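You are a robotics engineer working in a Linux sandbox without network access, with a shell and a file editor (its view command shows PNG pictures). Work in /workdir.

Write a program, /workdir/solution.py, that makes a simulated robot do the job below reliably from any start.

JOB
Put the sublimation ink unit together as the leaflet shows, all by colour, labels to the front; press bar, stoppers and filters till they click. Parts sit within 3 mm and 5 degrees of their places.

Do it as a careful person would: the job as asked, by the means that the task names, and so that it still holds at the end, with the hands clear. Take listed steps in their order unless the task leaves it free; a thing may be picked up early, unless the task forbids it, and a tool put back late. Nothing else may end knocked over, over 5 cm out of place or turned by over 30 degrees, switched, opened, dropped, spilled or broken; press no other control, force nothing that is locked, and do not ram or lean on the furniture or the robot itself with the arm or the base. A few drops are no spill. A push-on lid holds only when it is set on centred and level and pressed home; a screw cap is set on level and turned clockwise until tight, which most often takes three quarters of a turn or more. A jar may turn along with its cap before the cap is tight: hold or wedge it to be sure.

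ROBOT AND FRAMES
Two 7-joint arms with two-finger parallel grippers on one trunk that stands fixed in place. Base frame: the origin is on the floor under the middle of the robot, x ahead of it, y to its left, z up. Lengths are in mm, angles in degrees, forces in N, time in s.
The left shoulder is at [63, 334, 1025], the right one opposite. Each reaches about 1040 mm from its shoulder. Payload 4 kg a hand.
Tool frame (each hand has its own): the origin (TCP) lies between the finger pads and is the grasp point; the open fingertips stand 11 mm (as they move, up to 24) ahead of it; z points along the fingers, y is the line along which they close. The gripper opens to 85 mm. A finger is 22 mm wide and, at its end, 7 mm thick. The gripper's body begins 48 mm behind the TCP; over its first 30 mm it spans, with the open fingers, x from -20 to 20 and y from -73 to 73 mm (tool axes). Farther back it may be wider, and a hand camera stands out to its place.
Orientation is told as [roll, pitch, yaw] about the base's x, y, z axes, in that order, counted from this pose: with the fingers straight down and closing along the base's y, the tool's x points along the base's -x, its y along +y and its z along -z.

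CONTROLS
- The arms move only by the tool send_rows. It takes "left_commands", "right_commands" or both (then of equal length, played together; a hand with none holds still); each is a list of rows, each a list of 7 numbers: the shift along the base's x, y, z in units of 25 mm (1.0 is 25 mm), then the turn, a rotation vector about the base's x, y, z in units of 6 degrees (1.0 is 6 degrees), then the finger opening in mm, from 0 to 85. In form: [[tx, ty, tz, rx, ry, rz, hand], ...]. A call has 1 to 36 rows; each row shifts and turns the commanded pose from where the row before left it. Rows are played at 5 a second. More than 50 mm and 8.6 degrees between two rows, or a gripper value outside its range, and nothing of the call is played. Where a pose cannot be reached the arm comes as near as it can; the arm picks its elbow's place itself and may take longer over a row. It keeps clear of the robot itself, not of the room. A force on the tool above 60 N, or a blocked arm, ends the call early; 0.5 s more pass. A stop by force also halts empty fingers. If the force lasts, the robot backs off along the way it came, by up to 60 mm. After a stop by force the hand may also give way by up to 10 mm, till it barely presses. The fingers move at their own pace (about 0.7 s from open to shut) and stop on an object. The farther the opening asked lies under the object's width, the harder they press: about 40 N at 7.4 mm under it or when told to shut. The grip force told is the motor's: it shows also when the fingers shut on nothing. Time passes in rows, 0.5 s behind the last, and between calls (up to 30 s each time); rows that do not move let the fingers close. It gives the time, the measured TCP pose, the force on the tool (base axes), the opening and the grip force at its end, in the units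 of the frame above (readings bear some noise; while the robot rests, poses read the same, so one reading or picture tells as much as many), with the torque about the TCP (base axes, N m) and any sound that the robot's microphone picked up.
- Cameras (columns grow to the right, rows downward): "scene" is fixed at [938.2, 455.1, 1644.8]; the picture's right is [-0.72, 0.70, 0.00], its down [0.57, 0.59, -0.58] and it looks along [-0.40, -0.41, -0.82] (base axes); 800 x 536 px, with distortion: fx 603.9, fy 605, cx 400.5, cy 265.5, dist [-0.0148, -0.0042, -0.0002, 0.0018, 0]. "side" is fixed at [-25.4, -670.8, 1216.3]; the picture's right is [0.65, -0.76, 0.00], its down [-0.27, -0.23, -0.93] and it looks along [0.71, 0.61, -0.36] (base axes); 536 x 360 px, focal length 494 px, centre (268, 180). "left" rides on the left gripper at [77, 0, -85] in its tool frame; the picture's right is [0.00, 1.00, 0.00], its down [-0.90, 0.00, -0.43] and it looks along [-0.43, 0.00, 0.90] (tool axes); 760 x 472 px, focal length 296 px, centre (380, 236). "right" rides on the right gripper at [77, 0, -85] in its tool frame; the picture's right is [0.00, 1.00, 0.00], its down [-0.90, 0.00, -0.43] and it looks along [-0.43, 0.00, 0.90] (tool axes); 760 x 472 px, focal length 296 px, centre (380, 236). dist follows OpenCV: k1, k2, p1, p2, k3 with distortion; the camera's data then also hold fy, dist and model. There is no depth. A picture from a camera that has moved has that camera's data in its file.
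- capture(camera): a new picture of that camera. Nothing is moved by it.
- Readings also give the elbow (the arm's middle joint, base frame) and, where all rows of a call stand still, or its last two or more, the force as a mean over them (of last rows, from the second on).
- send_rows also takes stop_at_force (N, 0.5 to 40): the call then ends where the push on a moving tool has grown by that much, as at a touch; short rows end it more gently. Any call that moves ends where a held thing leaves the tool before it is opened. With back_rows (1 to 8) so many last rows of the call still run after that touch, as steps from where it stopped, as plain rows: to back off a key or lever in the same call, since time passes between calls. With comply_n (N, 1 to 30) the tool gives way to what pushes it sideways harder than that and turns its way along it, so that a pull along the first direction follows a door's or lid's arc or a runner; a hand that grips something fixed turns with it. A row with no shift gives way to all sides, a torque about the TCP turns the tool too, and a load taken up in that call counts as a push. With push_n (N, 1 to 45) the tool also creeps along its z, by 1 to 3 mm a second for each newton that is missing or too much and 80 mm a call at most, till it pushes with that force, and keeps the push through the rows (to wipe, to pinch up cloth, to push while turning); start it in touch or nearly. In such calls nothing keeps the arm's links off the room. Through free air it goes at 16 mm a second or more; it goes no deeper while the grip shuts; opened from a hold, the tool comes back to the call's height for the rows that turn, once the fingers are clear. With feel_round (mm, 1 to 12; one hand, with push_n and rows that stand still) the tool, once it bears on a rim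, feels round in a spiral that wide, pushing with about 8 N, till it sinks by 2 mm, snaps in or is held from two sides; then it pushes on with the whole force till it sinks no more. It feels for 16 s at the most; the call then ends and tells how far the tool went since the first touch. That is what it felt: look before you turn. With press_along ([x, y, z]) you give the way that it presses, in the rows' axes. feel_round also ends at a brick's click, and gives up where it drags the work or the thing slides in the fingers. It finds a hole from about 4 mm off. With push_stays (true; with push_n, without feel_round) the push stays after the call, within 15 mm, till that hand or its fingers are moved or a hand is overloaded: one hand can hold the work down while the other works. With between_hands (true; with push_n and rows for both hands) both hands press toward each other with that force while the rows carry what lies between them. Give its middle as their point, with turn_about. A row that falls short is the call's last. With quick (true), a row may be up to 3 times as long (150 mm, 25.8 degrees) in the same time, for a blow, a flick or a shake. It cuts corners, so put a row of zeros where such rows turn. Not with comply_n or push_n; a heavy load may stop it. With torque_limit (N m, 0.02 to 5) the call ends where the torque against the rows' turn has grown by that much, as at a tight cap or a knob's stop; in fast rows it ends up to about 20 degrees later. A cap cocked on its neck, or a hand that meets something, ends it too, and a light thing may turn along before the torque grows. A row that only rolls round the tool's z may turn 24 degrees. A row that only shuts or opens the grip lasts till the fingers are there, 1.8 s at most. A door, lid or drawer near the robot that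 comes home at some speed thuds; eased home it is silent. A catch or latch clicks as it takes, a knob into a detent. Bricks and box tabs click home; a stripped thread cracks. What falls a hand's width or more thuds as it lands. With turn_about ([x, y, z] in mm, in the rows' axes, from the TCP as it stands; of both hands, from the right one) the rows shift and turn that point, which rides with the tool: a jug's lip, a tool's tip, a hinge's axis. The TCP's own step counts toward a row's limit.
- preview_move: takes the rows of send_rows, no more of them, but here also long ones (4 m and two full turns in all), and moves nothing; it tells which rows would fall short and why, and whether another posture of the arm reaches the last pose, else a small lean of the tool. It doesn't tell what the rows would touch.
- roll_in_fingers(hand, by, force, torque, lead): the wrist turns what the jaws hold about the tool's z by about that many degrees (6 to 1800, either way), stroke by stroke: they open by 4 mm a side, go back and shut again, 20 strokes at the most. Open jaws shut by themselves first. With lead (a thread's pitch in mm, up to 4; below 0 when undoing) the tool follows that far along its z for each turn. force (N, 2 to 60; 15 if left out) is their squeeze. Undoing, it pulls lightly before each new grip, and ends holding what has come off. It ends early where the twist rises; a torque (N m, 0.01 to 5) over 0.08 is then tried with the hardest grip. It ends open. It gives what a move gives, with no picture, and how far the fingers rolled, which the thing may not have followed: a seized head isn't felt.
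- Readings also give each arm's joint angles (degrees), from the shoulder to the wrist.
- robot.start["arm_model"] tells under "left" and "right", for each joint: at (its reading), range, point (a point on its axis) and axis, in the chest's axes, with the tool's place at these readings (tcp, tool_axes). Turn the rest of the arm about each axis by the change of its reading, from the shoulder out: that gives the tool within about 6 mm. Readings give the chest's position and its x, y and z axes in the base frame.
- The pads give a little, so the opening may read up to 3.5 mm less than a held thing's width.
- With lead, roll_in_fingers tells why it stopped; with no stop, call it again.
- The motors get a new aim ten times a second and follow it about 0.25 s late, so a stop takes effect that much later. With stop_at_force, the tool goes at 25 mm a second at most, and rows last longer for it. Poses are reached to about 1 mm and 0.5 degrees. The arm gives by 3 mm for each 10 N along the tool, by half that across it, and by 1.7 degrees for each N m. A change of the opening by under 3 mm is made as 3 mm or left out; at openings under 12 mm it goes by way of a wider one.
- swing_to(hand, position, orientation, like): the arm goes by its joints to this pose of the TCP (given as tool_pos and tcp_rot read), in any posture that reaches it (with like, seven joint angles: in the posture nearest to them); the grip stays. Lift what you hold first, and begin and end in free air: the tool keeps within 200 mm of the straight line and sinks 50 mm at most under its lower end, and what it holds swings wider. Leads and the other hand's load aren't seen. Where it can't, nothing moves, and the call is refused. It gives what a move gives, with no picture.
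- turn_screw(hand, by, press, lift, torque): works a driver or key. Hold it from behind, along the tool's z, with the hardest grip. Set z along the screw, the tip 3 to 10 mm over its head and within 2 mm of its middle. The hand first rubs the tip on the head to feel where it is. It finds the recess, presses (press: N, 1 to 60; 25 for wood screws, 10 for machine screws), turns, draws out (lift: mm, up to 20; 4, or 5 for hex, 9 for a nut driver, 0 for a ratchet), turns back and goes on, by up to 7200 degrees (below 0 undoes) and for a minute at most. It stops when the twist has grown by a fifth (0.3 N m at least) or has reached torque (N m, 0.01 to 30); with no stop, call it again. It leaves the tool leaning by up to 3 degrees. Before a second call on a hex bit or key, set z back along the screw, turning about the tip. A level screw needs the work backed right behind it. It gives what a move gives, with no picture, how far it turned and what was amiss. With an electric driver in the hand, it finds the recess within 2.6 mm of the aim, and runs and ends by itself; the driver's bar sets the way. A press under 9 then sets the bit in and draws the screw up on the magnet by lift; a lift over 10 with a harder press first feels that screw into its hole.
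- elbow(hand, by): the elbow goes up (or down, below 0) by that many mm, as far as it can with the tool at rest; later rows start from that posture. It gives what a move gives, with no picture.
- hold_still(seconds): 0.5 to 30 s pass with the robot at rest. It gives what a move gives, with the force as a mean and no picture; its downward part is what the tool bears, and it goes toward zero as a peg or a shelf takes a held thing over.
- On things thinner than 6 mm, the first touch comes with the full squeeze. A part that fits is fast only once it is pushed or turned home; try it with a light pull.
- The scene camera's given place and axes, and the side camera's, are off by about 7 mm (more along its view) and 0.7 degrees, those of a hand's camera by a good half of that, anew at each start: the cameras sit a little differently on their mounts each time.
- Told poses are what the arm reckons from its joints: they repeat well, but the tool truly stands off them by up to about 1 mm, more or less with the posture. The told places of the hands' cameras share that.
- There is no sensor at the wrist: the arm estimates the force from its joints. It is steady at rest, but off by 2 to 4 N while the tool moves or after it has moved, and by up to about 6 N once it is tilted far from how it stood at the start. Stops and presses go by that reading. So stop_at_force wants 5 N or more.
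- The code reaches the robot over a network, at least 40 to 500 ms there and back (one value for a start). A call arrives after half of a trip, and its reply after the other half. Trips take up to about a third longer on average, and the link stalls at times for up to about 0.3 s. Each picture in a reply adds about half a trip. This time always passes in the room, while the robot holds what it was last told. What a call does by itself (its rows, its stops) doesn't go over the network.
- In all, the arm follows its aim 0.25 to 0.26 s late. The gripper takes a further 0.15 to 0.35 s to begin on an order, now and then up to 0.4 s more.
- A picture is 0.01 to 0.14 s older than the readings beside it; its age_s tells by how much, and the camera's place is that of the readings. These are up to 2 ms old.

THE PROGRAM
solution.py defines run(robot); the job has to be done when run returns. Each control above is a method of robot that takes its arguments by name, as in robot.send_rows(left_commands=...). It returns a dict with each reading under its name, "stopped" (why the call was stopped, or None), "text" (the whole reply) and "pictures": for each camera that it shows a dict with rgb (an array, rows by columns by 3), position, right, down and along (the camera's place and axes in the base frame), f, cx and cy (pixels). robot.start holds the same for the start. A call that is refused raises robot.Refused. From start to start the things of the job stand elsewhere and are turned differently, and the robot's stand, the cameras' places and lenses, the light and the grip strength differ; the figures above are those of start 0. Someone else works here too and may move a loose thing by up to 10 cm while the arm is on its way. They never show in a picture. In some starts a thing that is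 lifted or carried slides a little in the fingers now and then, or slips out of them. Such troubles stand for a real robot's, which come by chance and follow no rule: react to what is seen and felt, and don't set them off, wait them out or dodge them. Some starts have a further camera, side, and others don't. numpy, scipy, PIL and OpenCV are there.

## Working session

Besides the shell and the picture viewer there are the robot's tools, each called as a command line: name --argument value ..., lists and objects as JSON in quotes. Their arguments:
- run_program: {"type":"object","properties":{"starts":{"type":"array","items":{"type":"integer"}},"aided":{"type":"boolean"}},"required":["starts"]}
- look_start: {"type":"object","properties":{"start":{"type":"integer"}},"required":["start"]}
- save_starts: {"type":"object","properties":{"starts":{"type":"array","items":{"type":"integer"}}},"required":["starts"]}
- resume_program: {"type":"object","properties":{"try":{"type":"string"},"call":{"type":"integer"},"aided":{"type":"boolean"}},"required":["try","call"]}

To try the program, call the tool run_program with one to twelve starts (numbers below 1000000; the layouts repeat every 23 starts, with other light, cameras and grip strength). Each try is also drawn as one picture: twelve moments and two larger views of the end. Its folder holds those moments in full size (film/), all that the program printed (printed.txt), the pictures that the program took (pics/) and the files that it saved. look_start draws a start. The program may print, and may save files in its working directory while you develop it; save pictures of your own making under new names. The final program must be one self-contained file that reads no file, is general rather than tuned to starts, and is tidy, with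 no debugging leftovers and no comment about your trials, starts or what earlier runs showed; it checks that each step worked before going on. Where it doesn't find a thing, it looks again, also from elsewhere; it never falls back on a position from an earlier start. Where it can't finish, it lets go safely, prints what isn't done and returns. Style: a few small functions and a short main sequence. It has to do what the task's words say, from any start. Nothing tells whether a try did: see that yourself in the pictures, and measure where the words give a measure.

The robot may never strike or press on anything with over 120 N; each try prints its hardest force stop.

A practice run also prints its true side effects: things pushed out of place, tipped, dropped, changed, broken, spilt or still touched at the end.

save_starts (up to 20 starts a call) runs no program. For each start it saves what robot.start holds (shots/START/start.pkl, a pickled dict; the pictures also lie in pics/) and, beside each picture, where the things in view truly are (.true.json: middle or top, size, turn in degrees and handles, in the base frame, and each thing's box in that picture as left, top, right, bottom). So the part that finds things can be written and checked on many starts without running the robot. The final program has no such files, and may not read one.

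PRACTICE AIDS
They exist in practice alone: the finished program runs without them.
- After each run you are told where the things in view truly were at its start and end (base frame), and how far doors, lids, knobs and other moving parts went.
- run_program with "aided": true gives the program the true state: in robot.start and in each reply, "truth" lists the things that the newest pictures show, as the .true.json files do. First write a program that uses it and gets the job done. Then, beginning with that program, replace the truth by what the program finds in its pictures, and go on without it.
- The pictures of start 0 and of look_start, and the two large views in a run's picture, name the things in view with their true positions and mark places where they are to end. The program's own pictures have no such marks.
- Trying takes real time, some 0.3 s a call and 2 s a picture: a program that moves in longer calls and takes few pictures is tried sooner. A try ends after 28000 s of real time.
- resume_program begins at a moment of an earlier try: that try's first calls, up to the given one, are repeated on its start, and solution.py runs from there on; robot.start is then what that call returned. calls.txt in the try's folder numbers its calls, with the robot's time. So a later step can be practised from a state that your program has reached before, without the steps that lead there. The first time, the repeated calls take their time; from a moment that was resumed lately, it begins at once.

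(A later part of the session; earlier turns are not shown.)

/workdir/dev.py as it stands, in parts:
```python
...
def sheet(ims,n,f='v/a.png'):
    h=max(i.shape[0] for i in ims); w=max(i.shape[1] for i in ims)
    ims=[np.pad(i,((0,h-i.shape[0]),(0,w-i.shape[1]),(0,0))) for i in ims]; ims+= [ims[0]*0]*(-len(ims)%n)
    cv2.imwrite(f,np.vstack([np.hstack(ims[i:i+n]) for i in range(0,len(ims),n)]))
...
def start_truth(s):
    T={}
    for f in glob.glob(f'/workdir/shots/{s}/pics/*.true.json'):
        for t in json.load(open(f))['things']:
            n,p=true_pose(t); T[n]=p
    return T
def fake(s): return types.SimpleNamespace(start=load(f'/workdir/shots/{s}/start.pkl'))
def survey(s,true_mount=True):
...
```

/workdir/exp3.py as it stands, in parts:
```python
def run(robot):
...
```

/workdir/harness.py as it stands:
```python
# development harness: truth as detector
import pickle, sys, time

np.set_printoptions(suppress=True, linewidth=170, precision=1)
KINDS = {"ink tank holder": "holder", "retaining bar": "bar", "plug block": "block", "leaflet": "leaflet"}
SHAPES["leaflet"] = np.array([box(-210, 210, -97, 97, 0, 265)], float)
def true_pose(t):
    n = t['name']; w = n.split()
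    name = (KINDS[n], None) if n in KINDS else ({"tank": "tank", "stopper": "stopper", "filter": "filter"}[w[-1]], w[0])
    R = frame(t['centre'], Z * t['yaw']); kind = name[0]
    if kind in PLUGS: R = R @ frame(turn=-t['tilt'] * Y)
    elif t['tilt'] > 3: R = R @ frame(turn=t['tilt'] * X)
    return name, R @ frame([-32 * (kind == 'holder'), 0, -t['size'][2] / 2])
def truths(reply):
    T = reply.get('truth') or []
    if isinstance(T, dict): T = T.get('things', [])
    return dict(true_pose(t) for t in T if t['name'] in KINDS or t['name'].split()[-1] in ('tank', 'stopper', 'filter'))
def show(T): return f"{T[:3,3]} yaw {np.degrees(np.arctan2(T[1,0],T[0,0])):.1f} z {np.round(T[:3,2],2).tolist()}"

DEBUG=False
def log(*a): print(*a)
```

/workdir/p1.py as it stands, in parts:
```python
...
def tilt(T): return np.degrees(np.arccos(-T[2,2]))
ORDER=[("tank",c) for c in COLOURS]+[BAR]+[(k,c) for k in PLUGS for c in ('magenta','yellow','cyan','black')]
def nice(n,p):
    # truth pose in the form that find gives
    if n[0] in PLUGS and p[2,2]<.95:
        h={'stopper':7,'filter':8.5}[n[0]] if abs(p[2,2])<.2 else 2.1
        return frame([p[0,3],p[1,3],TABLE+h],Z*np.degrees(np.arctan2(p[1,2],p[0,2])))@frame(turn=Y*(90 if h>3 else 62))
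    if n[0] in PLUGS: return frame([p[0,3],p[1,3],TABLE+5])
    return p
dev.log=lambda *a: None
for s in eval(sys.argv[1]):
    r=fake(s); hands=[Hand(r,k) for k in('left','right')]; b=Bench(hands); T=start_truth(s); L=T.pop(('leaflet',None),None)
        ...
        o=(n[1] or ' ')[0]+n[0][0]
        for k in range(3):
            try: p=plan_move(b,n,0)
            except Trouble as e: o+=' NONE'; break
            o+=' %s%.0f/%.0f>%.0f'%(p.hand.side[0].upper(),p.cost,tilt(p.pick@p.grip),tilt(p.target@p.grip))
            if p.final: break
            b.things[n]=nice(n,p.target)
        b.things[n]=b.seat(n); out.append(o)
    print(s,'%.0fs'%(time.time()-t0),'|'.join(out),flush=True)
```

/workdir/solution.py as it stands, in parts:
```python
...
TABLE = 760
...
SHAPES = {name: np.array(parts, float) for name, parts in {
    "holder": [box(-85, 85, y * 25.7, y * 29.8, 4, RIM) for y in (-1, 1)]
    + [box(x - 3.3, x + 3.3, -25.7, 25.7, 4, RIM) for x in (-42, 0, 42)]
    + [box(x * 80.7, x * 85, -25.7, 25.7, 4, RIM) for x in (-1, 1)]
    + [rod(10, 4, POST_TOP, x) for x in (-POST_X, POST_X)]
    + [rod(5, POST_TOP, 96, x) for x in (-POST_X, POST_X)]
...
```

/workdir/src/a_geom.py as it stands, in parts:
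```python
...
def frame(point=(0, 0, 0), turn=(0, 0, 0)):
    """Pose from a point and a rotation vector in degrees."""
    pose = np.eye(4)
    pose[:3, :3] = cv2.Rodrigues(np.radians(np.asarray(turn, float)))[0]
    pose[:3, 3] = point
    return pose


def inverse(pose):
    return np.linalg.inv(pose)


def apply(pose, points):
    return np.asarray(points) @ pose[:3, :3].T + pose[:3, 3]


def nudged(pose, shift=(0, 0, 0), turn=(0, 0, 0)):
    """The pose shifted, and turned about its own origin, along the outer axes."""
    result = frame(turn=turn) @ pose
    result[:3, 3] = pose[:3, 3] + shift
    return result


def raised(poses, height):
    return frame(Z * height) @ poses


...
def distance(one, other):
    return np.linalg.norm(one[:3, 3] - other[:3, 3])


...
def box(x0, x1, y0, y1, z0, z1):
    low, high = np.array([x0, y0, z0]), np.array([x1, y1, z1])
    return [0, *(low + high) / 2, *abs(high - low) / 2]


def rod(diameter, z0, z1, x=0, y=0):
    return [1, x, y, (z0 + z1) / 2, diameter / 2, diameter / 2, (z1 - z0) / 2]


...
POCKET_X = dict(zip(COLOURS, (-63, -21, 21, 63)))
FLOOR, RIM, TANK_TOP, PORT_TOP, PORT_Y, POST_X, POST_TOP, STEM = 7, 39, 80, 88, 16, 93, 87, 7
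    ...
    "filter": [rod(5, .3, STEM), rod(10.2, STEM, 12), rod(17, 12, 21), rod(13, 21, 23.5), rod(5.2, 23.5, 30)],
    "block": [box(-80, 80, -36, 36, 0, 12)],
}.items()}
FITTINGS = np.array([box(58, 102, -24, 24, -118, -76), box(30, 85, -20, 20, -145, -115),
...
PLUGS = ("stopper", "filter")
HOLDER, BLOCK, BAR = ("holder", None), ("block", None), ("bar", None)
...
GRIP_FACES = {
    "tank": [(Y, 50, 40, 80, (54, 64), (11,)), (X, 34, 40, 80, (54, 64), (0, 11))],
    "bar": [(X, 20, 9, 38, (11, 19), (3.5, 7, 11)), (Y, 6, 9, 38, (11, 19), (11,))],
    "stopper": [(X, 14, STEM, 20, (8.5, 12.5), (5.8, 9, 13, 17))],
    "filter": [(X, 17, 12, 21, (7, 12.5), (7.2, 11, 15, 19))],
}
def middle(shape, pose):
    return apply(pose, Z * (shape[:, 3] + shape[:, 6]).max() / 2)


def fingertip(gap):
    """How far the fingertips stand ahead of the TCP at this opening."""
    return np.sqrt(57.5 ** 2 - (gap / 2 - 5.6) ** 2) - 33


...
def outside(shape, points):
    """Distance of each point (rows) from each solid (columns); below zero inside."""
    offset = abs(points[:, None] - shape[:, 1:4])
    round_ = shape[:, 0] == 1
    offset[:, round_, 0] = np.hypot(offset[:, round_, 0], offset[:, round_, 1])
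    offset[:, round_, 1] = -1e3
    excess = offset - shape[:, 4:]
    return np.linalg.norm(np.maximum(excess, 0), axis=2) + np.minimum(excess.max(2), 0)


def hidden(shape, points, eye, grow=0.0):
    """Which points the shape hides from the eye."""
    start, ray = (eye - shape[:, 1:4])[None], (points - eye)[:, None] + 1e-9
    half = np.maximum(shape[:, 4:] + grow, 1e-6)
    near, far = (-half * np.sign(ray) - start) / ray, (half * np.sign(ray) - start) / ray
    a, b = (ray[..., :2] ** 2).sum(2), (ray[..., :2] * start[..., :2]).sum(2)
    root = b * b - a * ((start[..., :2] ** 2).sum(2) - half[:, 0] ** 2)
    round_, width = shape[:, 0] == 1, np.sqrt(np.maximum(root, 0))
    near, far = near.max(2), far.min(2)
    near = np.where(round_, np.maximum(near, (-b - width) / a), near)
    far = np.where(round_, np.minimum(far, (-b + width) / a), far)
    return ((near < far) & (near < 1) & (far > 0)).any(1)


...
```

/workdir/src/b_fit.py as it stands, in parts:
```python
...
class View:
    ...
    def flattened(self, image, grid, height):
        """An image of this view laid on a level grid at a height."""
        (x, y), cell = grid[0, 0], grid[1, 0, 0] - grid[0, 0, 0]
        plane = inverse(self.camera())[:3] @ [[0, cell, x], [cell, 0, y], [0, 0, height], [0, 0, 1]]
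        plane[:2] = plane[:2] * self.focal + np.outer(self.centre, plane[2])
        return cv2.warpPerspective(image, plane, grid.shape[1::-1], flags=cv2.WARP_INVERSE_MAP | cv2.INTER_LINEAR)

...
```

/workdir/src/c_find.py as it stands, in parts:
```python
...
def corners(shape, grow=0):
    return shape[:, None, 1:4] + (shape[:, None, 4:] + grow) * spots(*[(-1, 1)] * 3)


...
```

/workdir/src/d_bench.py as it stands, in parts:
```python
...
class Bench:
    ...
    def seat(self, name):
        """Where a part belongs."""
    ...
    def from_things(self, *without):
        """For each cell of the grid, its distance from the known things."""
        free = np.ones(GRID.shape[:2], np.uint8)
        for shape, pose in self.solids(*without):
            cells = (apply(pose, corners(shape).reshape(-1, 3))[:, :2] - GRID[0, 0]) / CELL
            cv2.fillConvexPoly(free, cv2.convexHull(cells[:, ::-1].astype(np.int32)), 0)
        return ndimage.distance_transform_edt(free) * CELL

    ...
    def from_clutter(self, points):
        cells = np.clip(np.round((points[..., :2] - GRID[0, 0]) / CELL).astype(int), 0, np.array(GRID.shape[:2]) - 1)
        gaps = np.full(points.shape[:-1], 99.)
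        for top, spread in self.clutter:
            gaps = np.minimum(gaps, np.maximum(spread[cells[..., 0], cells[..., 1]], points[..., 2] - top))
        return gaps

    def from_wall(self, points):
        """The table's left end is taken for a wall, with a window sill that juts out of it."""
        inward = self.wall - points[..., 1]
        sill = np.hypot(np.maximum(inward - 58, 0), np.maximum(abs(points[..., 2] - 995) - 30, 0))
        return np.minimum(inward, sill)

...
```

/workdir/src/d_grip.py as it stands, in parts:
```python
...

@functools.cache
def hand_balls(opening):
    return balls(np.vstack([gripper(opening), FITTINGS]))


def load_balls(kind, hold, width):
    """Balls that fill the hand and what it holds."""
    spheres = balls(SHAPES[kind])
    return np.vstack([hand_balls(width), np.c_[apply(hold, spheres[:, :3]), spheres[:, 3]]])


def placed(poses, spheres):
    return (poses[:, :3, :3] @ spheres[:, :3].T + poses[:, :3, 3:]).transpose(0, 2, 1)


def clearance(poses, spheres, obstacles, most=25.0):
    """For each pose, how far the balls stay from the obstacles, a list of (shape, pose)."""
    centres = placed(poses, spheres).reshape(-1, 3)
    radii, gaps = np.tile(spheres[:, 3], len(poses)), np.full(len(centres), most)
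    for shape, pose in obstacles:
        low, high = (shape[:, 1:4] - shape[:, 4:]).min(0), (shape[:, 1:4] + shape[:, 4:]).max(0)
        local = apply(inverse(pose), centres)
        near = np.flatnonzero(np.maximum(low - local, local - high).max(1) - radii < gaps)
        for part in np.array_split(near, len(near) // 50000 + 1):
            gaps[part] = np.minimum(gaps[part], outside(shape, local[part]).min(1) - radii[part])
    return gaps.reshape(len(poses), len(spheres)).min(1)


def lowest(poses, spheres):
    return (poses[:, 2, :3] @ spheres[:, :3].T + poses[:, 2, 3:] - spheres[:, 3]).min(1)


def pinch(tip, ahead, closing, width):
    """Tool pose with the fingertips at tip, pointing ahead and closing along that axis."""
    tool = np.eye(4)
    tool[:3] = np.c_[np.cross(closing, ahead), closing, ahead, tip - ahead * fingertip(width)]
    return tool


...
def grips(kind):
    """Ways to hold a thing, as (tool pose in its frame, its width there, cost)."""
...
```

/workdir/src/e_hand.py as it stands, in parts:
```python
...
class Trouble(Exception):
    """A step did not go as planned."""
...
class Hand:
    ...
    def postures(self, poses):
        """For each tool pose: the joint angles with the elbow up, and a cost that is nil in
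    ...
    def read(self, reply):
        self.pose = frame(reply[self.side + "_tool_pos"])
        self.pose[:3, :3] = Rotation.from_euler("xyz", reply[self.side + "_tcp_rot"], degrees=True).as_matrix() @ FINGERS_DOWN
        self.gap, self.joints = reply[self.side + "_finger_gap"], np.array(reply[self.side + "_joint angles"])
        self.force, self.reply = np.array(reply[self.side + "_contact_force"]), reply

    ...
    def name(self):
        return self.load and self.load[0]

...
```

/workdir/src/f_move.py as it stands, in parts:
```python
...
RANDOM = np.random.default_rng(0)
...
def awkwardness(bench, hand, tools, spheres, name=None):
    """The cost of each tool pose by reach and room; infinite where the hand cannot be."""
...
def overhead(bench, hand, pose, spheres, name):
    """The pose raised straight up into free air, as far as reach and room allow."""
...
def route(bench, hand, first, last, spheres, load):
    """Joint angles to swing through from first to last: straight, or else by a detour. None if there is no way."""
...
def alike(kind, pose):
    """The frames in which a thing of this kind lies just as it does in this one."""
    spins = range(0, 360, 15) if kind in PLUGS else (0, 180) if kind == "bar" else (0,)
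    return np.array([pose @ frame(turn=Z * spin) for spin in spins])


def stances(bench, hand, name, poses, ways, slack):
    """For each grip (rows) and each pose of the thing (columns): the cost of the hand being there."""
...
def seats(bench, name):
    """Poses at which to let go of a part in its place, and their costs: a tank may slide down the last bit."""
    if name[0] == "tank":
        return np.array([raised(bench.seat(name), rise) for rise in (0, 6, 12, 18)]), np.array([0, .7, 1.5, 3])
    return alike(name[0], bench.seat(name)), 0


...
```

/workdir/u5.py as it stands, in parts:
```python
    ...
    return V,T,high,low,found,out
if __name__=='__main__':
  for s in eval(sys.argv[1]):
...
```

```bash
cd /workdir && cat > p2.py <<'E'
exec(open('p1.py').read().split("for s in eval")[0])
def setup(s,upto):
    r=fake(s); hands=[Hand(r,k) for k in('left','right')]; b=Bench(hands); T=start_truth(s); L=T.pop(('leaflet',None),None)
    b.things={n:nice(n,p) for n,p in T.items()}
    by=T[BLOCK][1,3]; b.wall=round((by+5)/50)*50+582; b.front=round((T[BLOCK][0,3]-80)/50)*50
    if L is not None:
        c=np.dstack([GRID,np.full(GRID.shape[:2],TABLE+10)]).reshape(-1,3); b.clutter=[(TABLE+275,outside(SHAPES['leaflet'],apply(inverse(L),c))[:,0].reshape(GRID.shape[:2]))]
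    for n in ORDER[:ORDER.index(upto)]: b.things[n]=b.seat(n)
    return b
if __name__=='__main__':
 for s,n in [(0,('stopper','black')),(5,('stopper','magenta')),(7,('stopper','cyan')),(0,('filter','magenta')),(1,('filter','yellow'))]:
    b=setup(s,n); ways=grips(n[0]); print(s,n,show(b.things[n]))
    for h in b.hands:
        pk=stances(b,h,n,alike(n[0],b.things[n]),ways,12).min(1); pl=stances(b,h,n,seats(b,n)[0],ways,1).min(1)
        print(h.side,'pick',[(round(tilt(g)),round(c)) for (g,_,_),c in zip(ways,pk) if c<1e3]); print('   place',[(round(tilt(g)),round(c)) for (g,_,_),c in zip(ways,pl) if c<1e3])
        print('   both',[(round(tilt(g)),round(c)) for (g,_,_),c in zip(ways,pl+pk) if c<1e3])
E
export OMP_NUM_THREADS=1 OPENBLAS_NUM_THREADS=1; python p2.py | tr -d ' '
```

```text
0('stopper','black')[721.8-18.1767.]yaw-44.0z[0.72,-0.69,0.0]
leftpick[]
place[(0,3),(0,4),(0,3),(0,4),(0,4),(0,3),(0,4),(0,4),(0,1),(0,1),(0,1),(0,1),(0,1),(0,1),(0,1),(0,1),(20,1),(20,1),(20,1),(20,1),(20,2),(20,2),(20,3),(20,3),(20,1),(20,1),(35,2),(35,2),(35,4),(35,4),(35,1),(35,1),(50,4),(50,5),(50,4),(50,5),(65,4),(65,5),(65,4),(65,4),(65,2),(65,4),(65,1),(65,1),(80,4),(80,5),(80,4),(80,5),(80,3),(80,5),(80,4),(80,5),(80,1),(80,1),(80,1),(80,1),(80,1),(80,1),(90,3),(90,3),(90,4),(90,4),(90,1),(90,1),(90,1),(90,1)]
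both[]
rightpick[]
place[(20,1),(20,1),(20,1),(20,1),(20,2),(20,2),(20,4),(20,4),(20,1),(20,1),(35,3),(35,3),(35,5),(35,5),(35,1),(35,1),(50,4),(50,5),(50,4),(50,4),(65,4),(65,5),(65,4),(65,4),(65,2),(65,2),(65,1),(65,1),(80,4),(80,4),(80,3),(80,3),(80,2),(80,2),(80,4),(80,5),(80,1),(80,1),(80,1),(80,1),(80,1),(80,1),(90,3),(90,4),(90,3),(90,3),(90,4),(90,5),(90,4),(90,5),(90,1),(90,2),(90,1),(90,2),(90,1),(90,2),(90,1),(90,3)]
both[]
5('stopper','magenta')[573.8-80.767.]yaw89.0z[0.02,1.0,0.0]
leftpick[]
place[(20,1),(20,1),(20,2),(20,2),(20,2),(20,2),(20,5),(20,5),(20,3),(20,3),(35,4),(35,4),(35,5),(35,5),(35,3),(35,3),(50,5),(50,4),(50,6),(50,5),(65,5),(65,4),(65,5),(65,5),(65,6),(65,6),(65,2),(65,2),(80,6),(80,5),(80,4),(80,6),(80,6),(80,6),(80,6),(80,7),(80,2),(80,2),(80,2),(80,2),(80,2),(80,4),(90,4),(90,4),(90,3),(90,6),(90,6),(90,5),(90,6),(90,6),(90,1),(90,3),(90,2),(90,3),(90,2),(90,5),(90,3),(90,6)]
both[]
rightpick[]
place[(20,2),(20,2),(20,3),(20,6),(20,7),(35,3),(35,2),(35,8),(35,8),(50,5),(50,5),(50,5),(50,6),(65,4),(65,5),(65,4),(65,5),(65,4),(65,1),(65,2),(80,4),(80,5),(80,3),(80,3),(80,4),(80,5),(80,4),(80,1),(80,1),(80,1),(80,1),(80,1),(80,2),(90,3),(90,3),(90,3),(90,3),(90,4),(90,5),(90,4),(90,5),(90,1),(90,1),(90,1),(90,1),(90,2),(90,2),(90,4),(90,3)]
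both[]
7('stopper','cyan')[745.7-88.8767.]yaw100.0z[-0.17,0.98,0.0]
leftpick[]
place[(0,3),(0,3),(0,3),(0,4),(0,4),(0,3),(0,4),(0,4),(0,1),(0,1),(0,1),(0,1),(0,1),(0,1),(0,1),(0,1),(20,1),(20,1),(20,1),(20,1),(20,2),(20,2),(20,3),(20,3),(20,1),(20,1),(35,2),(35,2),(35,5),(35,4),(35,1),(35,1),(50,5),(50,4),(50,5),(50,4),(65,5),(65,4),(65,4),(65,4),(65,3),(65,4),(65,1),(65,1),(80,5),(80,5),(80,4),(80,5),(80,4),(80,5),(80,6),(80,6),(80,1),(80,2),(80,1),(80,2),(80,1),(80,2),(90,4),(90,5),(90,4),(90,6),(90,6),(90,6),(90,6),(90,6),(90,1),(90,3),(90,1),(90,3),(90,2),(90,4),(90,2),(90,3)]
both[]
rightpick[]
place[(20,1),(20,1),(20,2),(20,2),(20,2),(20,3),(20,5),(20,6),(20,2),(20,3),(35,3),(35,3),(35,5),(35,5),(35,1),(35,1),(50,5),(50,5),(50,5),(50,4),(65,5),(65,4),(65,4),(65,4),(65,2),(65,2),(65,1),(65,1),(80,5),(80,5),(80,4),(80,3),(80,2),(80,2),(80,5),(80,5),(80,1),(80,1),(80,1),(80,1),(80,1),(80,1),(90,3),(90,3),(90,3),(90,3),(90,5),(90,5),(90,5),(90,5),(90,1),(90,1),(90,1),(90,1),(90,1),(90,1),(90,1),(90,1)]
both[]
0('filter','magenta')[552.6164.2768.5]yaw27.0z[0.89,0.45,0.0]
leftpick[(65,2),(80,0),(80,0),(90,2),(90,0),(90,0)]
place[(0,4),(0,3),(0,3),(0,4),(0,3),(0,3),(0,1),(0,1),(0,1),(0,1),(0,1),(0,1),(0,1),(0,1),(20,3),(20,3),(20,1),(20,1),(20,1),(20,1),(35,2),(35,2),(35,1),(35,2)]
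both[]
rightpick[(90,3),(90,2)]
place[(35,2),(35,3),(35,1),(35,2)]
both[]
1('filter','yellow')[525.6-31.3768.5]yaw108.0z[-0.31,0.95,0.0]
leftpick[(35,1),(65,0),(65,0),(80,0),(80,0),(80,0),(80,0),(90,0),(90,0),(90,0),(90,0)]
place[(20,3),(20,5),(20,1),(20,1),(20,1),(20,1),(35,2),(35,2),(35,1),(35,1)]
both[]
rightpick[(35,1),(65,0),(65,0),(80,0),(80,0),(80,0),(80,0),(90,0),(90,0),(90,0),(90,0)]
place[(20,3),(20,3),(20,4),(20,6),(20,1),(20,2),(35,2),(35,3)]
both[]
```

```bash
cd /workdir && cat > p3.py <<'E'
from p2 import *
for s,n in [(0,('stopper','black')),(2,('stopper','black')),(5,('stopper','magenta')),(7,('stopper','cyan')),(6,('stopper','yellow')),(12,('stopper','magenta')),(12,('stopper','black')),(13,('stopper','cyan')),(16,('stopper','yellow')),(16,('stopper','cyan')),(21,('stopper','black')),(6,('filter','cyan'))]:
    b=setup(s,n); ways=grips(n[0]); print(s,n,show(b.things[n]))
    tools=(alike(n[0],b.things[n])@np.array([g for g,_,_ in ways])[:,None]).reshape(-1,4,4); tools=tools[(abs(tools[:,2,1])<.1)&(lowest(tools,hand_balls(26))>TABLE)]
    for h in b.hands:
        ok=np.isfinite(h.postures(tools)[1])
        if not ok.any(): print('  ',h.side,'out of reach',len(tools)); continue
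        for w in (12,6):
            R={m:clearance(tools[ok],hand_balls(ways[0][1]+w),[(SHAPES[m[0]],b.things[m])]) for m in b.things if m!=n}
            tot=np.min(list(R.values()),0); i=tot.argmax(); print('  ',h.side,w,ok.sum(),'best %.1f'%tot[i],min(R,key=lambda m:R[m][i]),end='')
        print()
E
export OMP_NUM_THREADS=1 OPENBLAS_NUM_THREADS=1; python p3.py; python - <<'E'
import os; os.chdir('/workdir')
exec(open('dev.py').read())
ims=[]
for s in (23,25,26,28):
    V,T=survey(s); v=min([v for v in V if v.told[2,3]<1010],key=lambda v:distance(v.told,T[BLOCK]))
    g=(np.mgrid[-50:50:.25,-95:95:.25].transpose(1,2,0)+T[BLOCK][:2,3]); ims.append(np.ascontiguousarray(v.flattened(v.rgb[...,::-1],g,772)))
sheet(ims,2)
E
```

```text
0 ('stopper', 'black') [721.8 -18.1 767. ] yaw -44.0 z [0.72, -0.69, 0.0]
   left out of reach 8
   right out of reach 8
2 ('stopper', 'black') [751.2  49.1 767. ] yaw -12.0 z [0.98, -0.21, 0.0]
   left out of reach 8
   right out of reach 8
5 ('stopper', 'magenta') [573.8 -80.  767. ] yaw 89.0 z [0.02, 1.0, 0.0]
   left 12 8 best -0.4 ('block', None)   left 6 8 best 2.7 ('block', None)
   right 12 8 best -0.4 ('block', None)   right 6 8 best 2.7 ('block', None)
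7 ('stopper', 'cyan') [745.7 -88.8 767. ] yaw 100.0 z [-0.17, 0.98, 0.0]
   left out of reach 8
   right out of reach 8
6 ('stopper', 'yellow') [704.7  49.  767. ] yaw 94.0 z [-0.07, 1.0, 0.0]
   left 12 8 best -4.8 ('bar', None)   left 6 8 best -4.1 ('bar', None)
   right out of reach 8
12 ('stopper', 'magenta') [ 745.8 -113.1  767. ] yaw -44.0 z [0.72, -0.69, 0.0]
   left out of reach 8
   right out of reach 8
12 ('stopper', 'black') [506.7 -80.5 767. ] yaw 58.0 z [0.53, 0.85, 0.0]
   left 12 8 best -2.6 ('filter', 'cyan')   left 6 8 best -2.8 ('filter', 'cyan')
   right 12 8 best -2.6 ('filter', 'cyan')   right 6 8 best -2.8 ('filter', 'cyan')
13 ('stopper', 'cyan') [751.9  29.  767. ] yaw -95.0 z [-0.09, -1.0, 0.0]
   left out of reach 8
   right out of reach 8
16 ('stopper', 'yellow') [615.2 106.  767. ] yaw -91.0 z [-0.02, -1.0, 0.0]
   left 12 8 best -5.4 ('tank', 'magenta')   left 6 8 best -4.0 ('tank', 'magenta')
   right 12 8 best -5.4 ('tank', 'magenta')   right 6 8 best -4.0 ('tank', 'magenta')
16 ('stopper', 'cyan') [524.7 -96.  767. ] yaw -88.0 z [0.03, -1.0, 0.0]
   left 12 8 best -1.7 ('block', None)   left 6 8 best 1.3 ('block', None)
   right 12 8 best -1.7 ('block', None)   right 6 8 best 1.3 ('block', None)
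21 ('stopper', 'black') [742.3 -21.2 767. ] yaw -29.0 z [0.87, -0.48, 0.0]
   left out of reach 8
   right out of reach 8
6 ('filter', 'cyan') [700.4 151.3 768.5] yaw -72.0 z [0.31, -0.95, 0.0]
   left 12 8 best -8.2 ('tank', 'black')   left 6 8 best -9.1 ('tank', 'black')
   right out of reach 11
```

View /workdir/v/a.png

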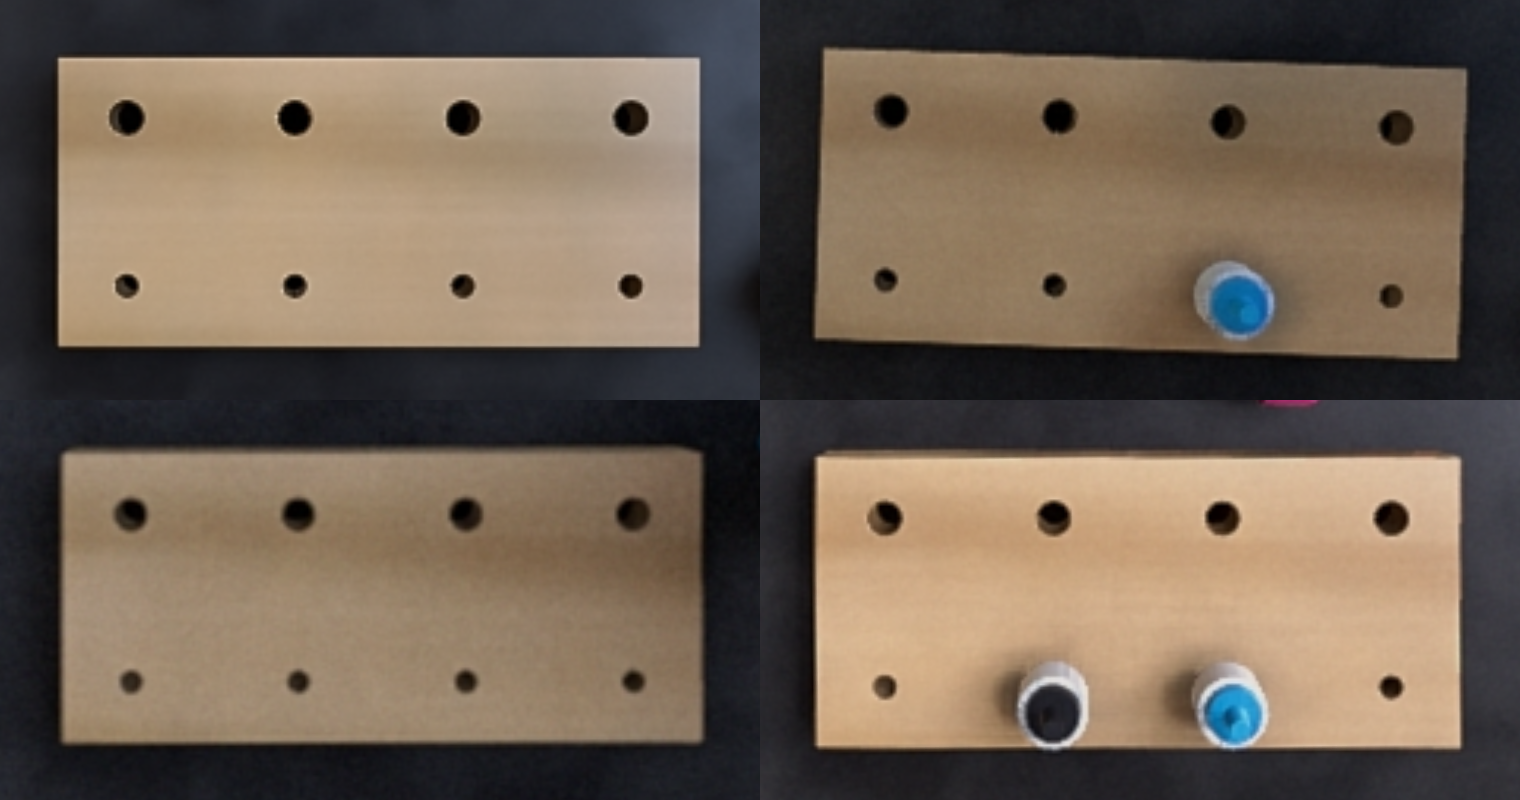

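```bash
cd /workdir && python - <<'E'
p='src/d_grip.py'; s=open(p).read()
a=s.index("@functools.cache\ndef grips(kind)")
s=s[:a]+'''@functools.cache
def grips(kind):
    """Ways to hold a thing, as (tool pose in its frame, its width there, cost)."""
    found = []
    for (closing, width, low, high, bottoms, depths), lean, way in itertools.product(
            GRIP_FACES[kind], (0, 20, 35, 50, 65, 80, 90), (1,) if kind in PLUGS else (1, -1)):
        across = np.cross(closing, Z) * way
        sine, cosine = np.sin(np.radians(lean)), np.cos(np.radians(lean))
        for bottom, depth in itertools.product(bottoms, depths):
            tip, ahead = Z * (bottom + 11 * sine) + across * (depth - 11 * cosine), across * sine - Z * cosine
            axis = apply(inverse(pinch(tip, ahead, closing, width)), np.outer(np.arange(low + .25, high, .5), Z))
            held = np.clip(np.minimum(11 - abs(axis[:, 0]), fingertip(width) - axis[:, 2]) / 3, 0, 1).sum() / 2
            lying = kind in PLUGS and depth == depths[0] and lean > 20
            if held > 4 and (lean or way > 0) and not (kind == "tank" and lean > 50) and (lying or bottom > 5):
                cost = 12 / min(held, 18) + lean / 60 * (kind == "tank")
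                found.append((tip, ahead, closing, width, cost))
                if lying and bottom < 5:
                    found.append((tip * [1, 1, -1] + Z * (low + high), ahead * [1, 1, -1], closing, width, cost))
    if kind in PLUGS:  # by its two ends, where a lying plug cannot be had by its sides
        length, radius = round(SHAPES[kind][-1, [3, 6]].sum()), GRIP_FACES[kind][0][1] / 2
        found += [([radius * depth, aside, length / 2], X, Z, length, 5) for depth, aside in ((.75, 0), (.5, -6.5), (.5, 6.5))]
    return [(pinch(tip, ahead, closing * side, width), width, cost) for tip, ahead, closing, width, cost in found for side in (-1, 1)]


'''
open(p,'w').write(s)
p='src/a_geom.py'; s=open(p).read()
s=s.replace('(8.5, 12.5), (5.8, 9, 13, 17))','(0, 4, 9, 12.5), (5.8, 9, 13, 17))').replace('(7, 12.5), (7.2, 11, 15, 19))','(2, 7, 9.5, 12.5), (7.2, 11, 15, 19))')
s=s.replace('''    "block": [box(-80, 80, -36, 36, 0, 12)],''','''    "block": [box(-80, 80, -36, 36, 0, 12)]
    + [rod(bore, 12.15, 12.2, x, y) for x in POCKET_X.values() for y, bore in ((-21, 8.4), (21, 5.8))],''')
open(p,'w').write(s)

p='src/f_move.py'; s=open(p).read()
a=s.index("SLACK = "); 
s=s[:a]+'''SLACKS = {12: 0, 6: 1.5}  # how much wider than a thing the fingers may open to take it, and at what cost
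HOVER = 50
EASY, REGRIP = 9, 3  # the cost up to which a move is made at once, and that of setting a thing down on the way
Plan = collections.namedtuple("Plan", "cost hand grip width slack pick target final")


def alike(kind, pose):
    """The frames in which a thing of this kind lies just as it does in this one."""
    spins = range(0, 360, 15) if kind in PLUGS else (0, 180) if kind == "bar" else (0,)
    return np.array([pose @ frame(turn=Z * spin) for spin in spins])


def stances(bench, hand, name, poses, ways, slack):
    """For each grip (rows) and each pose of the thing (columns): the cost of the hand being there."""
    costs = np.full((len(ways), len(poses)), np.inf)
    tools = poses @ np.array([grip for grip, _, _ in ways])[:, None]
    for width in {width for _, width, _ in ways}:
        chosen = (abs(tools[..., 2, 1]) < .1) & (tools[..., 2, 2] < .1) & np.array([[other == width] for _, other, _ in ways])
        costs[chosen] = 0
        for rise in (0, HOVER):
            if chosen.any():
                here = awkwardness(bench, hand, raised(tools[chosen], rise), hand_balls(width + slack), name)
                costs[chosen] = np.maximum(costs[chosen], here)
                chosen &= np.isfinite(costs)
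    return costs


def seats(bench, name):
    """Poses at which to let go of a part in its place, and their costs: a tank may slide down the last bit."""
    if name[0] == "tank":
        return np.array([raised(bench.seat(name), rise) for rise in (0, 6, 12, 18)]), np.array([0, .7, 1.5, 3])
    return alike(name[0], bench.seat(name)), 0


def clearings(bench, name):
    """Poses in which a thing can be set down for a while: as it rests now, turned all ways at the most
    open spots of the table, and a plug also upright in a free hole of the block."""
    rest, poses = bench.things[name], []
    cells = np.dstack([GRID, np.full(GRID.shape[:2], TABLE)])
    space = np.min([bench.from_things(name), bench.from_clutter(cells), bench.from_wall(cells) - 60, GRID[..., 0] - bench.front], 0)
    merit = np.minimum(space, 130 if name == BAR else 75) - np.linalg.norm(GRID - [600, 130], axis=2) / 12
    for _ in range(0 if name[0] in PLUGS and rest[2, 2] > .9 else 2):
        spot = GRID.reshape(-1, 2)[merit.argmax()]
        merit[np.linalg.norm(GRID - spot, axis=2) < 100] -= 100
        centred = nudged(rest, [*-middle(SHAPES[name[0]], rest)[:2], 0])
        poses += [frame([*spot, 0], Z * yaw) @ centred for yaw in range(0, 360, 20)]
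    if name[0] in PLUGS and BLOCK in bench.things:
        holes = [bench.things[BLOCK] @ frame([x, -21, 12 - STEM]) for x in POCKET_X.values()]
        poses += [hole for hole in holes if all(distance(hole, pose) > 15 for pose in bench.things.values())]
    return np.array([alike(name[0], pose) for pose in poses])


def options(bench, name, targets, places, final):
    """Plans for the cheapest ways to take a thing and to put it at one of the targets, grip by grip."""
    ways, starts, plans = grips(name[0]), alike(name[0], bench.things[name]), []
    for (hand, costs), (slack, extra) in itertools.product(zip(bench.hands, places), SLACKS.items()):
        for (grip, width, cost), pick, place in zip(ways, stances(bench, hand, name, starts, ways, slack), costs):
            plans += [Plan(cost + extra + pick[i] + place[j], hand, grip, width, slack, starts[i], targets[j], final)
                      for i, j in itertools.product(pick.argsort()[:2], place.argsort()[:2])]
    return [plan for plan in plans if np.isfinite(plan.cost)]


def plan_move(bench, name, whim, final=True):
    """The best way to bring a part to its place, or else to a spot from which that is easier."""
    kind, ways, (targets, extra) = name[0], grips(name[0]), seats(bench, name)
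    places = [stances(bench, hand, name, targets, ways, 1) + extra for hand in bench.hands]
    plans = options(bench, name, targets, places, True) if final else []
    rests = clearings(bench, name)
    if min([plan.cost for plan in plans], default=np.inf) > EASY and len(rests):
        stays = [stances(bench, hand, name, np.concatenate(rests), ways, max(SLACKS)) for hand in bench.hands]
        onward = np.min([stay + (place.min(1) + [cost for _, _, cost in ways])[:, None] for stay, place in zip(stays, places)], (0, 1))
        onward = np.minimum(onward.reshape(len(rests), -1).min(1), 20 + 5 * (rests[:, 0, 2, 2] < .9)).repeat(rests.shape[1])
        plans += options(bench, name, np.concatenate(rests), [stay / 2 + onward + REGRIP for stay in stays], False)
    for plan in sorted(plans, key=lambda plan: plan.cost + RANDOM.uniform(0, whim))[:25]:
        load = name, inverse(plan.grip)
        spheres = load_balls(kind, load[1], plan.width)
        ends = [overhead(bench, plan.hand, raised(end @ plan.grip, HOVER), spheres, name) for end in (plan.pick, plan.target)]
        if route(bench, plan.hand, *plan.hand.postures(np.array(ends))[0], spheres, load) is not None:
            return plan
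    raise Trouble("no way to take it to its place was found")


'''
open(p,'w').write(s)
E
sed -i "s/o+=' %s%.0f\/%.0f>%.0f'%(p.hand.side\[0\].upper(),p.cost,tilt(p.pick@p.grip),tilt(p.target@p.grip))/o+=' %s%.0f\/%.0f>%.0f'%(p.hand.side[0].upper(),p.cost,tilt(p.pick@p.grip),tilt(p.target@p.grip))+'e'*(n[0] in PLUGS and p.width>18)+'n'*(p.slack<10)/; s/for k in range(3)/for k in range(4)/" p1.py
sed -i "s/b.things\[n\]=b.seat(n); out.append(o)/b.things[n]=b.seat(n); out+=[o]*(k>0 or 'NONE' in o or p.cost>9)/" p1.py
export OMP_NUM_THREADS=1 OPENBLAS_NUM_THREADS=1; (timeout 570 python p1.py "range(0,23,2)" > v/o1.txt 2>&1 & timeout 570 python p1.py "range(1,23,2)" > v/o2.txt 2>&1; wait); sort -n v/o1.txt v/o2.txt
```

```text
                                ~~~^^~~~~~~~~~~~~~~~~~~~~~~~~~~~~~~~
                                ~~~^^~~~~~~~~~~~~~~~~~~~~~~~~~~~~~~~
    b.things[n]=b.seat(n); out+=[o]*(k>0 or 'NONE' in o or p.cost>9)
    b.things[n]=b.seat(n); out+=[o]*(k>0 or 'NONE' in o or p.cost>9)
  File "/workdir/p1.py", line 28, in <module>
  File "/workdir/p1.py", line 28, in <module>
Traceback (most recent call last):
Traceback (most recent call last):
TypeError: can't multiply sequence by non-int of type 'numpy.bool'
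TypeError: can't multiply sequence by non-int of type 'numpy.bool'
```

```bash
cd /workdir && sed -i "s/out+=\[o\]\*(k>0 or 'NONE' in o or p.cost>9)/out+=[o]*int(k>0 or 'NONE' in o or p.cost>9)/" p1.py
export OMP_NUM_THREADS=1 OPENBLAS_NUM_THREADS=1; (timeout 570 python p1.py "range(0,23,2)" > v/o1.txt 2>&1 & timeout 570 python p1.py "range(1,23,2)" > v/o2.txt 2>&1; wait); sort -n v/o1.txt v/o2.txt
```

```text
0 133s bs L8/10>10 L4/0>90|mf L30/10>10 L30/10>10 R13/55>35 L4/0>0|yf R14/55>35 L4/0>0|cf L11/10>10 R5/25>65
1 128s bs R8/10>10 L4/0>90|mf R34/15>15e R30/10>10 R30/10>10 R30/10>10|yf L13/55>35 L5/20>20
2 159s bs L9/10>10 L4/0>90|mf L31/10>10 L30/10>10 L30/10>10 L30/10>10|yf L30/10>10 L30/10>10 R12/55>35 L4/0>0
3 51s mt L8/20>20 L4/50>50|yt L7/0>0 L3/50>50|bt L7/20>20 L3/50>50|ms L13/0>0 R8/10>80|mf R8/10>10 L3/0>90
4 78s mt L10/20>20|mf R30/10>10 L30/10>10 L30/10>10 L13/55>35
5 94s mf R30/10>10 L30/10>10 L13/55>35 L5/20>20|yf R18/55>35 L5/20>20
6 134s ys L11/0>0 R4/0>90|mf L10/55>35|yf L30/55>55 L30/10>10 L14/55>35 L4/0>0|cf L15/0>15e R5/25>65
7 89s bt L6/20>20 L2/0>0|mf R30/0>0 R12/55>35 L4/0>0|yf L14/55>35 L5/0>0
9 86s cs R8/10>10 R4/0>90|mf L12/55>55 L6/55>35|yf R14/55>35 L4/0>0
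11 95s yf R40/60>60en L13/55>35 L5/20>20|bf R11/25>65
```

```bash
cd /workdir && cat > p4.py <<'E'
from p2 import *
import cProfile,pstats
n=('filter','magenta'); b=setup(1,n); print({k:len(grips(k)) for k in GRIP_FACES})
cProfile.run('plan_move(b,n,0)','v/prof'); pstats.Stats('v/prof').sort_stats('tottime').print_stats(8)
ways=grips('filter'); R=clearings(b,n)
for h in b.hands:
    S=stances(b,h,n,R[-2],ways,12); print(h.side,sorted({(round(tilt(g)),round(c,1).item(),round(s)) for (g,_,c),s in zip(ways,S.min(1)) if s<100}))
    S=stances(b,h,n,np.concatenate(R[:18]),ways,12); print(h.side,'lying',sorted({(round(tilt(g)),round(c,1).item() if c!=5 else 5,round(s)) for (g,_,c),s in zip(ways,S.min(1)) if s<100}))
E
export OMP_NUM_THREADS=1 OPENBLAS_NUM_THREADS=1; python p4.py | cut -c1-900
```

```text
{'tank': 56, 'bar': 188, 'stopper': 114, 'filter': 168}
Sun Dec 27 16:15:52 2026    v/prof

         80405 function calls (80397 primitive calls) in 17.776 seconds

   Ordered by: internal time
   List reduced from 193 to 8 due to restriction <8>

   ncalls  tottime  percall  cumtime  percall filename:lineno(function)
     3492    7.398    0.002    7.398    0.002 {method 'reduce' of 'numpy.ufunc' objects}
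       30    3.907    0.130   16.087    0.536 <string>:615(clearance)
      437    2.618    0.006    2.618    0.006 <string>:34(apply)
      458    1.502    0.003    3.423    0.007 <string>:129(outside)
       62    0.292    0.005    0.293    0.005 <string>:611(placed)
       61    0.279    0.005    0.439    0.007 <string>:563(from_clutter)
       64    0.239    0.004    0.274    0.004 <string>:628(lowest)
       33    0.207    0.006    0.217    0.007 <string>:570(from_wall)


left [(0, 1.3, 3), (0, 1.7, 1), (20, 1.4, 2), (20, 1.4, 3), (20, 1.5, 2), (20, 1.5, 3), (20, 1.9, 1), (20, 1.9, 2), (20, 1.9, 3), (20, 2.4, 2), (20, 2.4, 3), (20, 2.5, 1), (35, 1.6, 2), (35, 1.6, 3), (35, 2.5, 2), (35, 2.5, 3), (35, 2.6, 1), (35, 2.7, 1), (50, 1.4, 2), (50, 1.4, 3), (50, 2.1, 1), (50, 2.2, 2), (50, 2.2, 3), (65, 1.4, 3), (65, 1.7, 3), (65, 2.0, 1), (65, 2.3, 3), (65, 2.9, 1)]
left lying [(35, 1.4, 0), (35, 2.6, 0), (50, 1.5, 0), (65, 1.4, 0), (65, 2.0, 0), (80, 1.3, 0), (80, 1.4, 0), (80, 1.9, 0), (90, 1.3, 0), (90, 1.7, 0), (90, 5, 0), (100, 1.3, 0), (115, 1.4, 0), (130, 1.5, 0), (145, 1.4, 0)]
right [(0, 1.3, 3), (0, 1.7, 1), (20, 1.4, 2), (20, 1.4, 3), (20, 1.5, 2), (20, 1.5, 3), (20, 1.9, 1), (20, 1.9, 2), (20, 1.9, 3), (20, 2.4, 2), (20, 2.4, 3), (20, 2.5, 1), (35, 1.6, 2), (35, 1.6, 3), (35, 2.5, 2), (35, 2.5, 3), (35, 2.6, 1), (35, 2.7, 1), (50, 1.4, 2), (50, 1.4, 3), (50, 2.1, 1), (50, 2.2, 2), (50, 2.2, 3), (65, 1.4, 3), (65, 1.7, 3), (65, 2.0, 1), (65, 2.3, 3), (65, 2.9, 1)]
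right lying [(35, 1.4, 0), (35, 2.6, 0), (50, 1.5, 0), (65, 1.4, 0), (65, 2.0, 0), (80, 1.3, 0), (80, 1.4, 0), (80, 1.9, 0), (90, 1.3, 0), (90, 1.7, 0), (90, 5, 0), (100, 1.3, 0), (115, 1.4, 0), (130, 1.5, 0), (145, 1.4, 0)]
```

```bash
cd /workdir && python - <<'E'
p='src/d_grip.py'; s=open(p).read()
a=s.index("def clearance("); b=s.index("def lowest(")
s=s[:a]+'''def clearance(poses, spheres, obstacles, most=20.0):
    """For each pose, how far the balls stay from the obstacles, a list of (shape, pose)."""
    centres, radii = placed(poses, spheres).reshape(-1, 3), np.tile(spheres[:, 3], len(poses))
    bottoms, gaps = centres[:, 2] - radii, np.full(len(poses), most)
    for shape, pose in obstacles:
        points = apply(pose, corners(shape).reshape(-1, 3))
        near = np.flatnonzero(bottoms < points[:, 2].max() + most)
        for axis, low, high in zip((0, 1), points.min(0), points.max(0)):
            near = near[abs(centres[near, axis] - (low + high) / 2) - radii[near] < (high - low) / 2 + most]
        near = near[gaps[near // len(spheres)] > -5]
        for part in np.array_split(near, len(near) // 20000 + 1):
            np.minimum.at(gaps, part // len(spheres), outside(shape, apply(inverse(pose), centres[part])).min(1) - radii[part])
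    return gaps


'''+s[b:]
open(p,'w').write(s)
p='src/a_geom.py'; s=open(p).read()
a=s.index("    offset = abs(points[:, None] - shape[:, 1:4])"); b=s.index("def hidden(")
s=s[:a]+'''    x, y, z = abs(points.T[:, :, None] - shape.T[1:4, None])
    round_ = shape[:, 0] == 1
    x[:, round_], y[:, round_] = np.hypot(x[:, round_], y[:, round_]), -1e3
    excess = np.array([x, y, z]) - shape.T[4:, None]
    return np.sqrt((np.maximum(excess, 0) ** 2).sum(0)) + np.minimum(excess.max(0), 0)


'''+s[b:]
open(p,'w').write(s)

p='src/f_move.py'; s=open(p).read()
a=s.index("        stays = [stances("); b=s.index("    for plan in sorted(")
s=s[:a]+'''        stays = np.array([stances(bench, hand, name, np.concatenate(rests), ways, max(SLACKS)) for hand in bench.hands])
        visits = stays.reshape(*stays.shape[:2], *rests.shape[:2]).min(3)
        taking = visits + np.array([cost for _, _, cost in ways])[:, None]
        onward = (taking + np.min(places, 2)[..., None]).min((0, 1))
        onward = np.minimum(onward, (taking + (visits / 2 + onward + REGRIP).min(2)[..., None]).min((0, 1)))
        plans += options(bench, name, np.concatenate(rests), stays / 2 + onward.repeat(rests.shape[1]) + REGRIP, False)
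'''+s[b:]
s=s.replace("poses += [hole for hole in holes if all(distance(hole, pose) > 15 for pose in bench.things.values())]","poses += [hole for hole in holes if all(distance(hole, pose) > 15 for pose in bench.things.values())][::2]")
open(p,'w').write(s)
E
export OMP_NUM_THREADS=1 OPENBLAS_NUM_THREADS=1; python p4.py | cut -c1-200 | head -16;  (timeout 540 python p1.py "range(0,23,2)" > v/o1.txt 2>&1 & timeout 540 python p1.py "range(1,23,2)" > v/o2.txt 2>&1; wait); sort -n v/o1.txt v/o2.txt
```

```text
{'tank': 56, 'bar': 188, 'stopper': 114, 'filter': 168}
Sun Dec 27 16:16:34 2026    v/prof

         117260 function calls (117252 primitive calls) in 3.833 seconds

   Ordered by: internal time
   List reduced from 197 to 8 due to restriction <8>

   ncalls  tottime  percall  cumtime  percall filename:lineno(function)
       48    1.112    0.023    2.591    0.054 <string>:614(clearance)
      732    0.699    0.001    0.919    0.001 <string>:129(outside)
     5348    0.245    0.000    0.245    0.000 {method 'reduce' of 'numpy.ufunc' objects}
       82    0.194    0.002    0.224    0.003 <string>:629(lowest)
       97    0.163    0.002    0.251    0.003 <string>:562(from_clutter)
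       98    0.159    0.002    0.160    0.002 <string>:610(placed)
       53    0.136    0.003    0.193    0.004 <string>:702(postures)
0 32s bs L9/10>10 L4/0>90|mf L17/10>10 R12/55>35 L4/0>0|yf R14/55>35 L4/0>0|cf L11/10>10 R5/25>65
1 32s bs R8/10>10 L4/0>90|mf R22/15>60e R12/55>35 L5/0>0|yf R13/55>35 L5/20>20
2 34s bs L9/10>10 L4/0>90|mf R18/0>0 R12/55>35 L4/0>0|yf L17/10>10 R12/55>35 L4/0>0
3 20s mt L8/20>20 L5/50>50|yt L7/0>0 L3/50>50|bt L8/20>20 L5/50>50n|ms L13/0>0 R8/10>80|mf R8/10>10 L3/0>90
4 17s mt L10/20>20|mf L18/25>25 R12/55>35 L5/20>20
5 29s mf R22/0>60e R13/55>35 L5/20>20|yf L18/10>10 R13/55>35 L5/20>20
6 33s ys L11/0>0 R4/0>90|mf L11/10>10 L6/55>35|yf L18/55>55 R12/55>35 L4/0>0|cf L15/0>15e R5/25>65
7 26s bt L6/20>20 L2/0>0|mf R18/0>0 R13/55>35 L4/0>0|yf R15/55>35 L5/0>0
8 25s  b NONE|bs L9/0>0 R4/0>90|yf L19/55>55 R13/55>35 L5/0>0|bf L10/25>25 R5/25>65
9 24s cs L8/10>10 R4/0>90|mf L12/55>55 L6/55>35|yf R14/55>35 L4/0>0
10 23s mf R17/55>35 L4/0>0|cf L11/0>0 R5/25>65|bf R20/0>15e R5/25>65
11 22s yf R28/60>45en R13/55>35 L5/20>20|bf R11/25>65
12 26s ms R9/10>10 L4/0>90|bs L9/0>0 R4/0>90|mf R18/0>0 R12/55>35 R5/20>20
13 29s ms R11/0>0 R4/0>90|cs NONE|mf R19/0>0 R12/55>35 R4/20>20|yf R14/55>35 L5/20>20|cf L10/40>40 R5/25>65
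14 19s cs R8/10>10 R4/0>90
15 16s mf R14/55>35 L4/0>0|yf R13/55>35 L4/0>0
16 26s ys L12/15>15e L4/0>90|mf L18/0>0 R13/55>35 L5/0>0|yf NONE|cf R10/0>0 R5/25>65|bf R11/0>0 R5/25>65
17 19s mf L18/25>25 R13/55>35 L5/20>20|cf L15/45>30e R5/25>65
18 26s ms L13/45>0e R4/0>90|yf R19/10>10 R12/55>35 L5/20>20|bf R10/10>10 L5/25>65
19 16s mt L7/20>20 L2/20>20|bs R11/40>40 L4/0>90
20 19s mt L9/0>0 L5/50>50|ys R13/15>15e L4/0>90|yf R13/55>35 L5/20>20|bf L11/40>40 R5/25>65
21 32s bs NONE|mf L22/30>30e R13/55>35 L5/0>0|yf L18/0>0 R13/55>35 L5/20>20|cf R12/0>0 R5/25>65
22 23s bs NONE|mf R13/55>35 L5/0>0|yf R19/10>10 R13/55>35 L5/20>20
```

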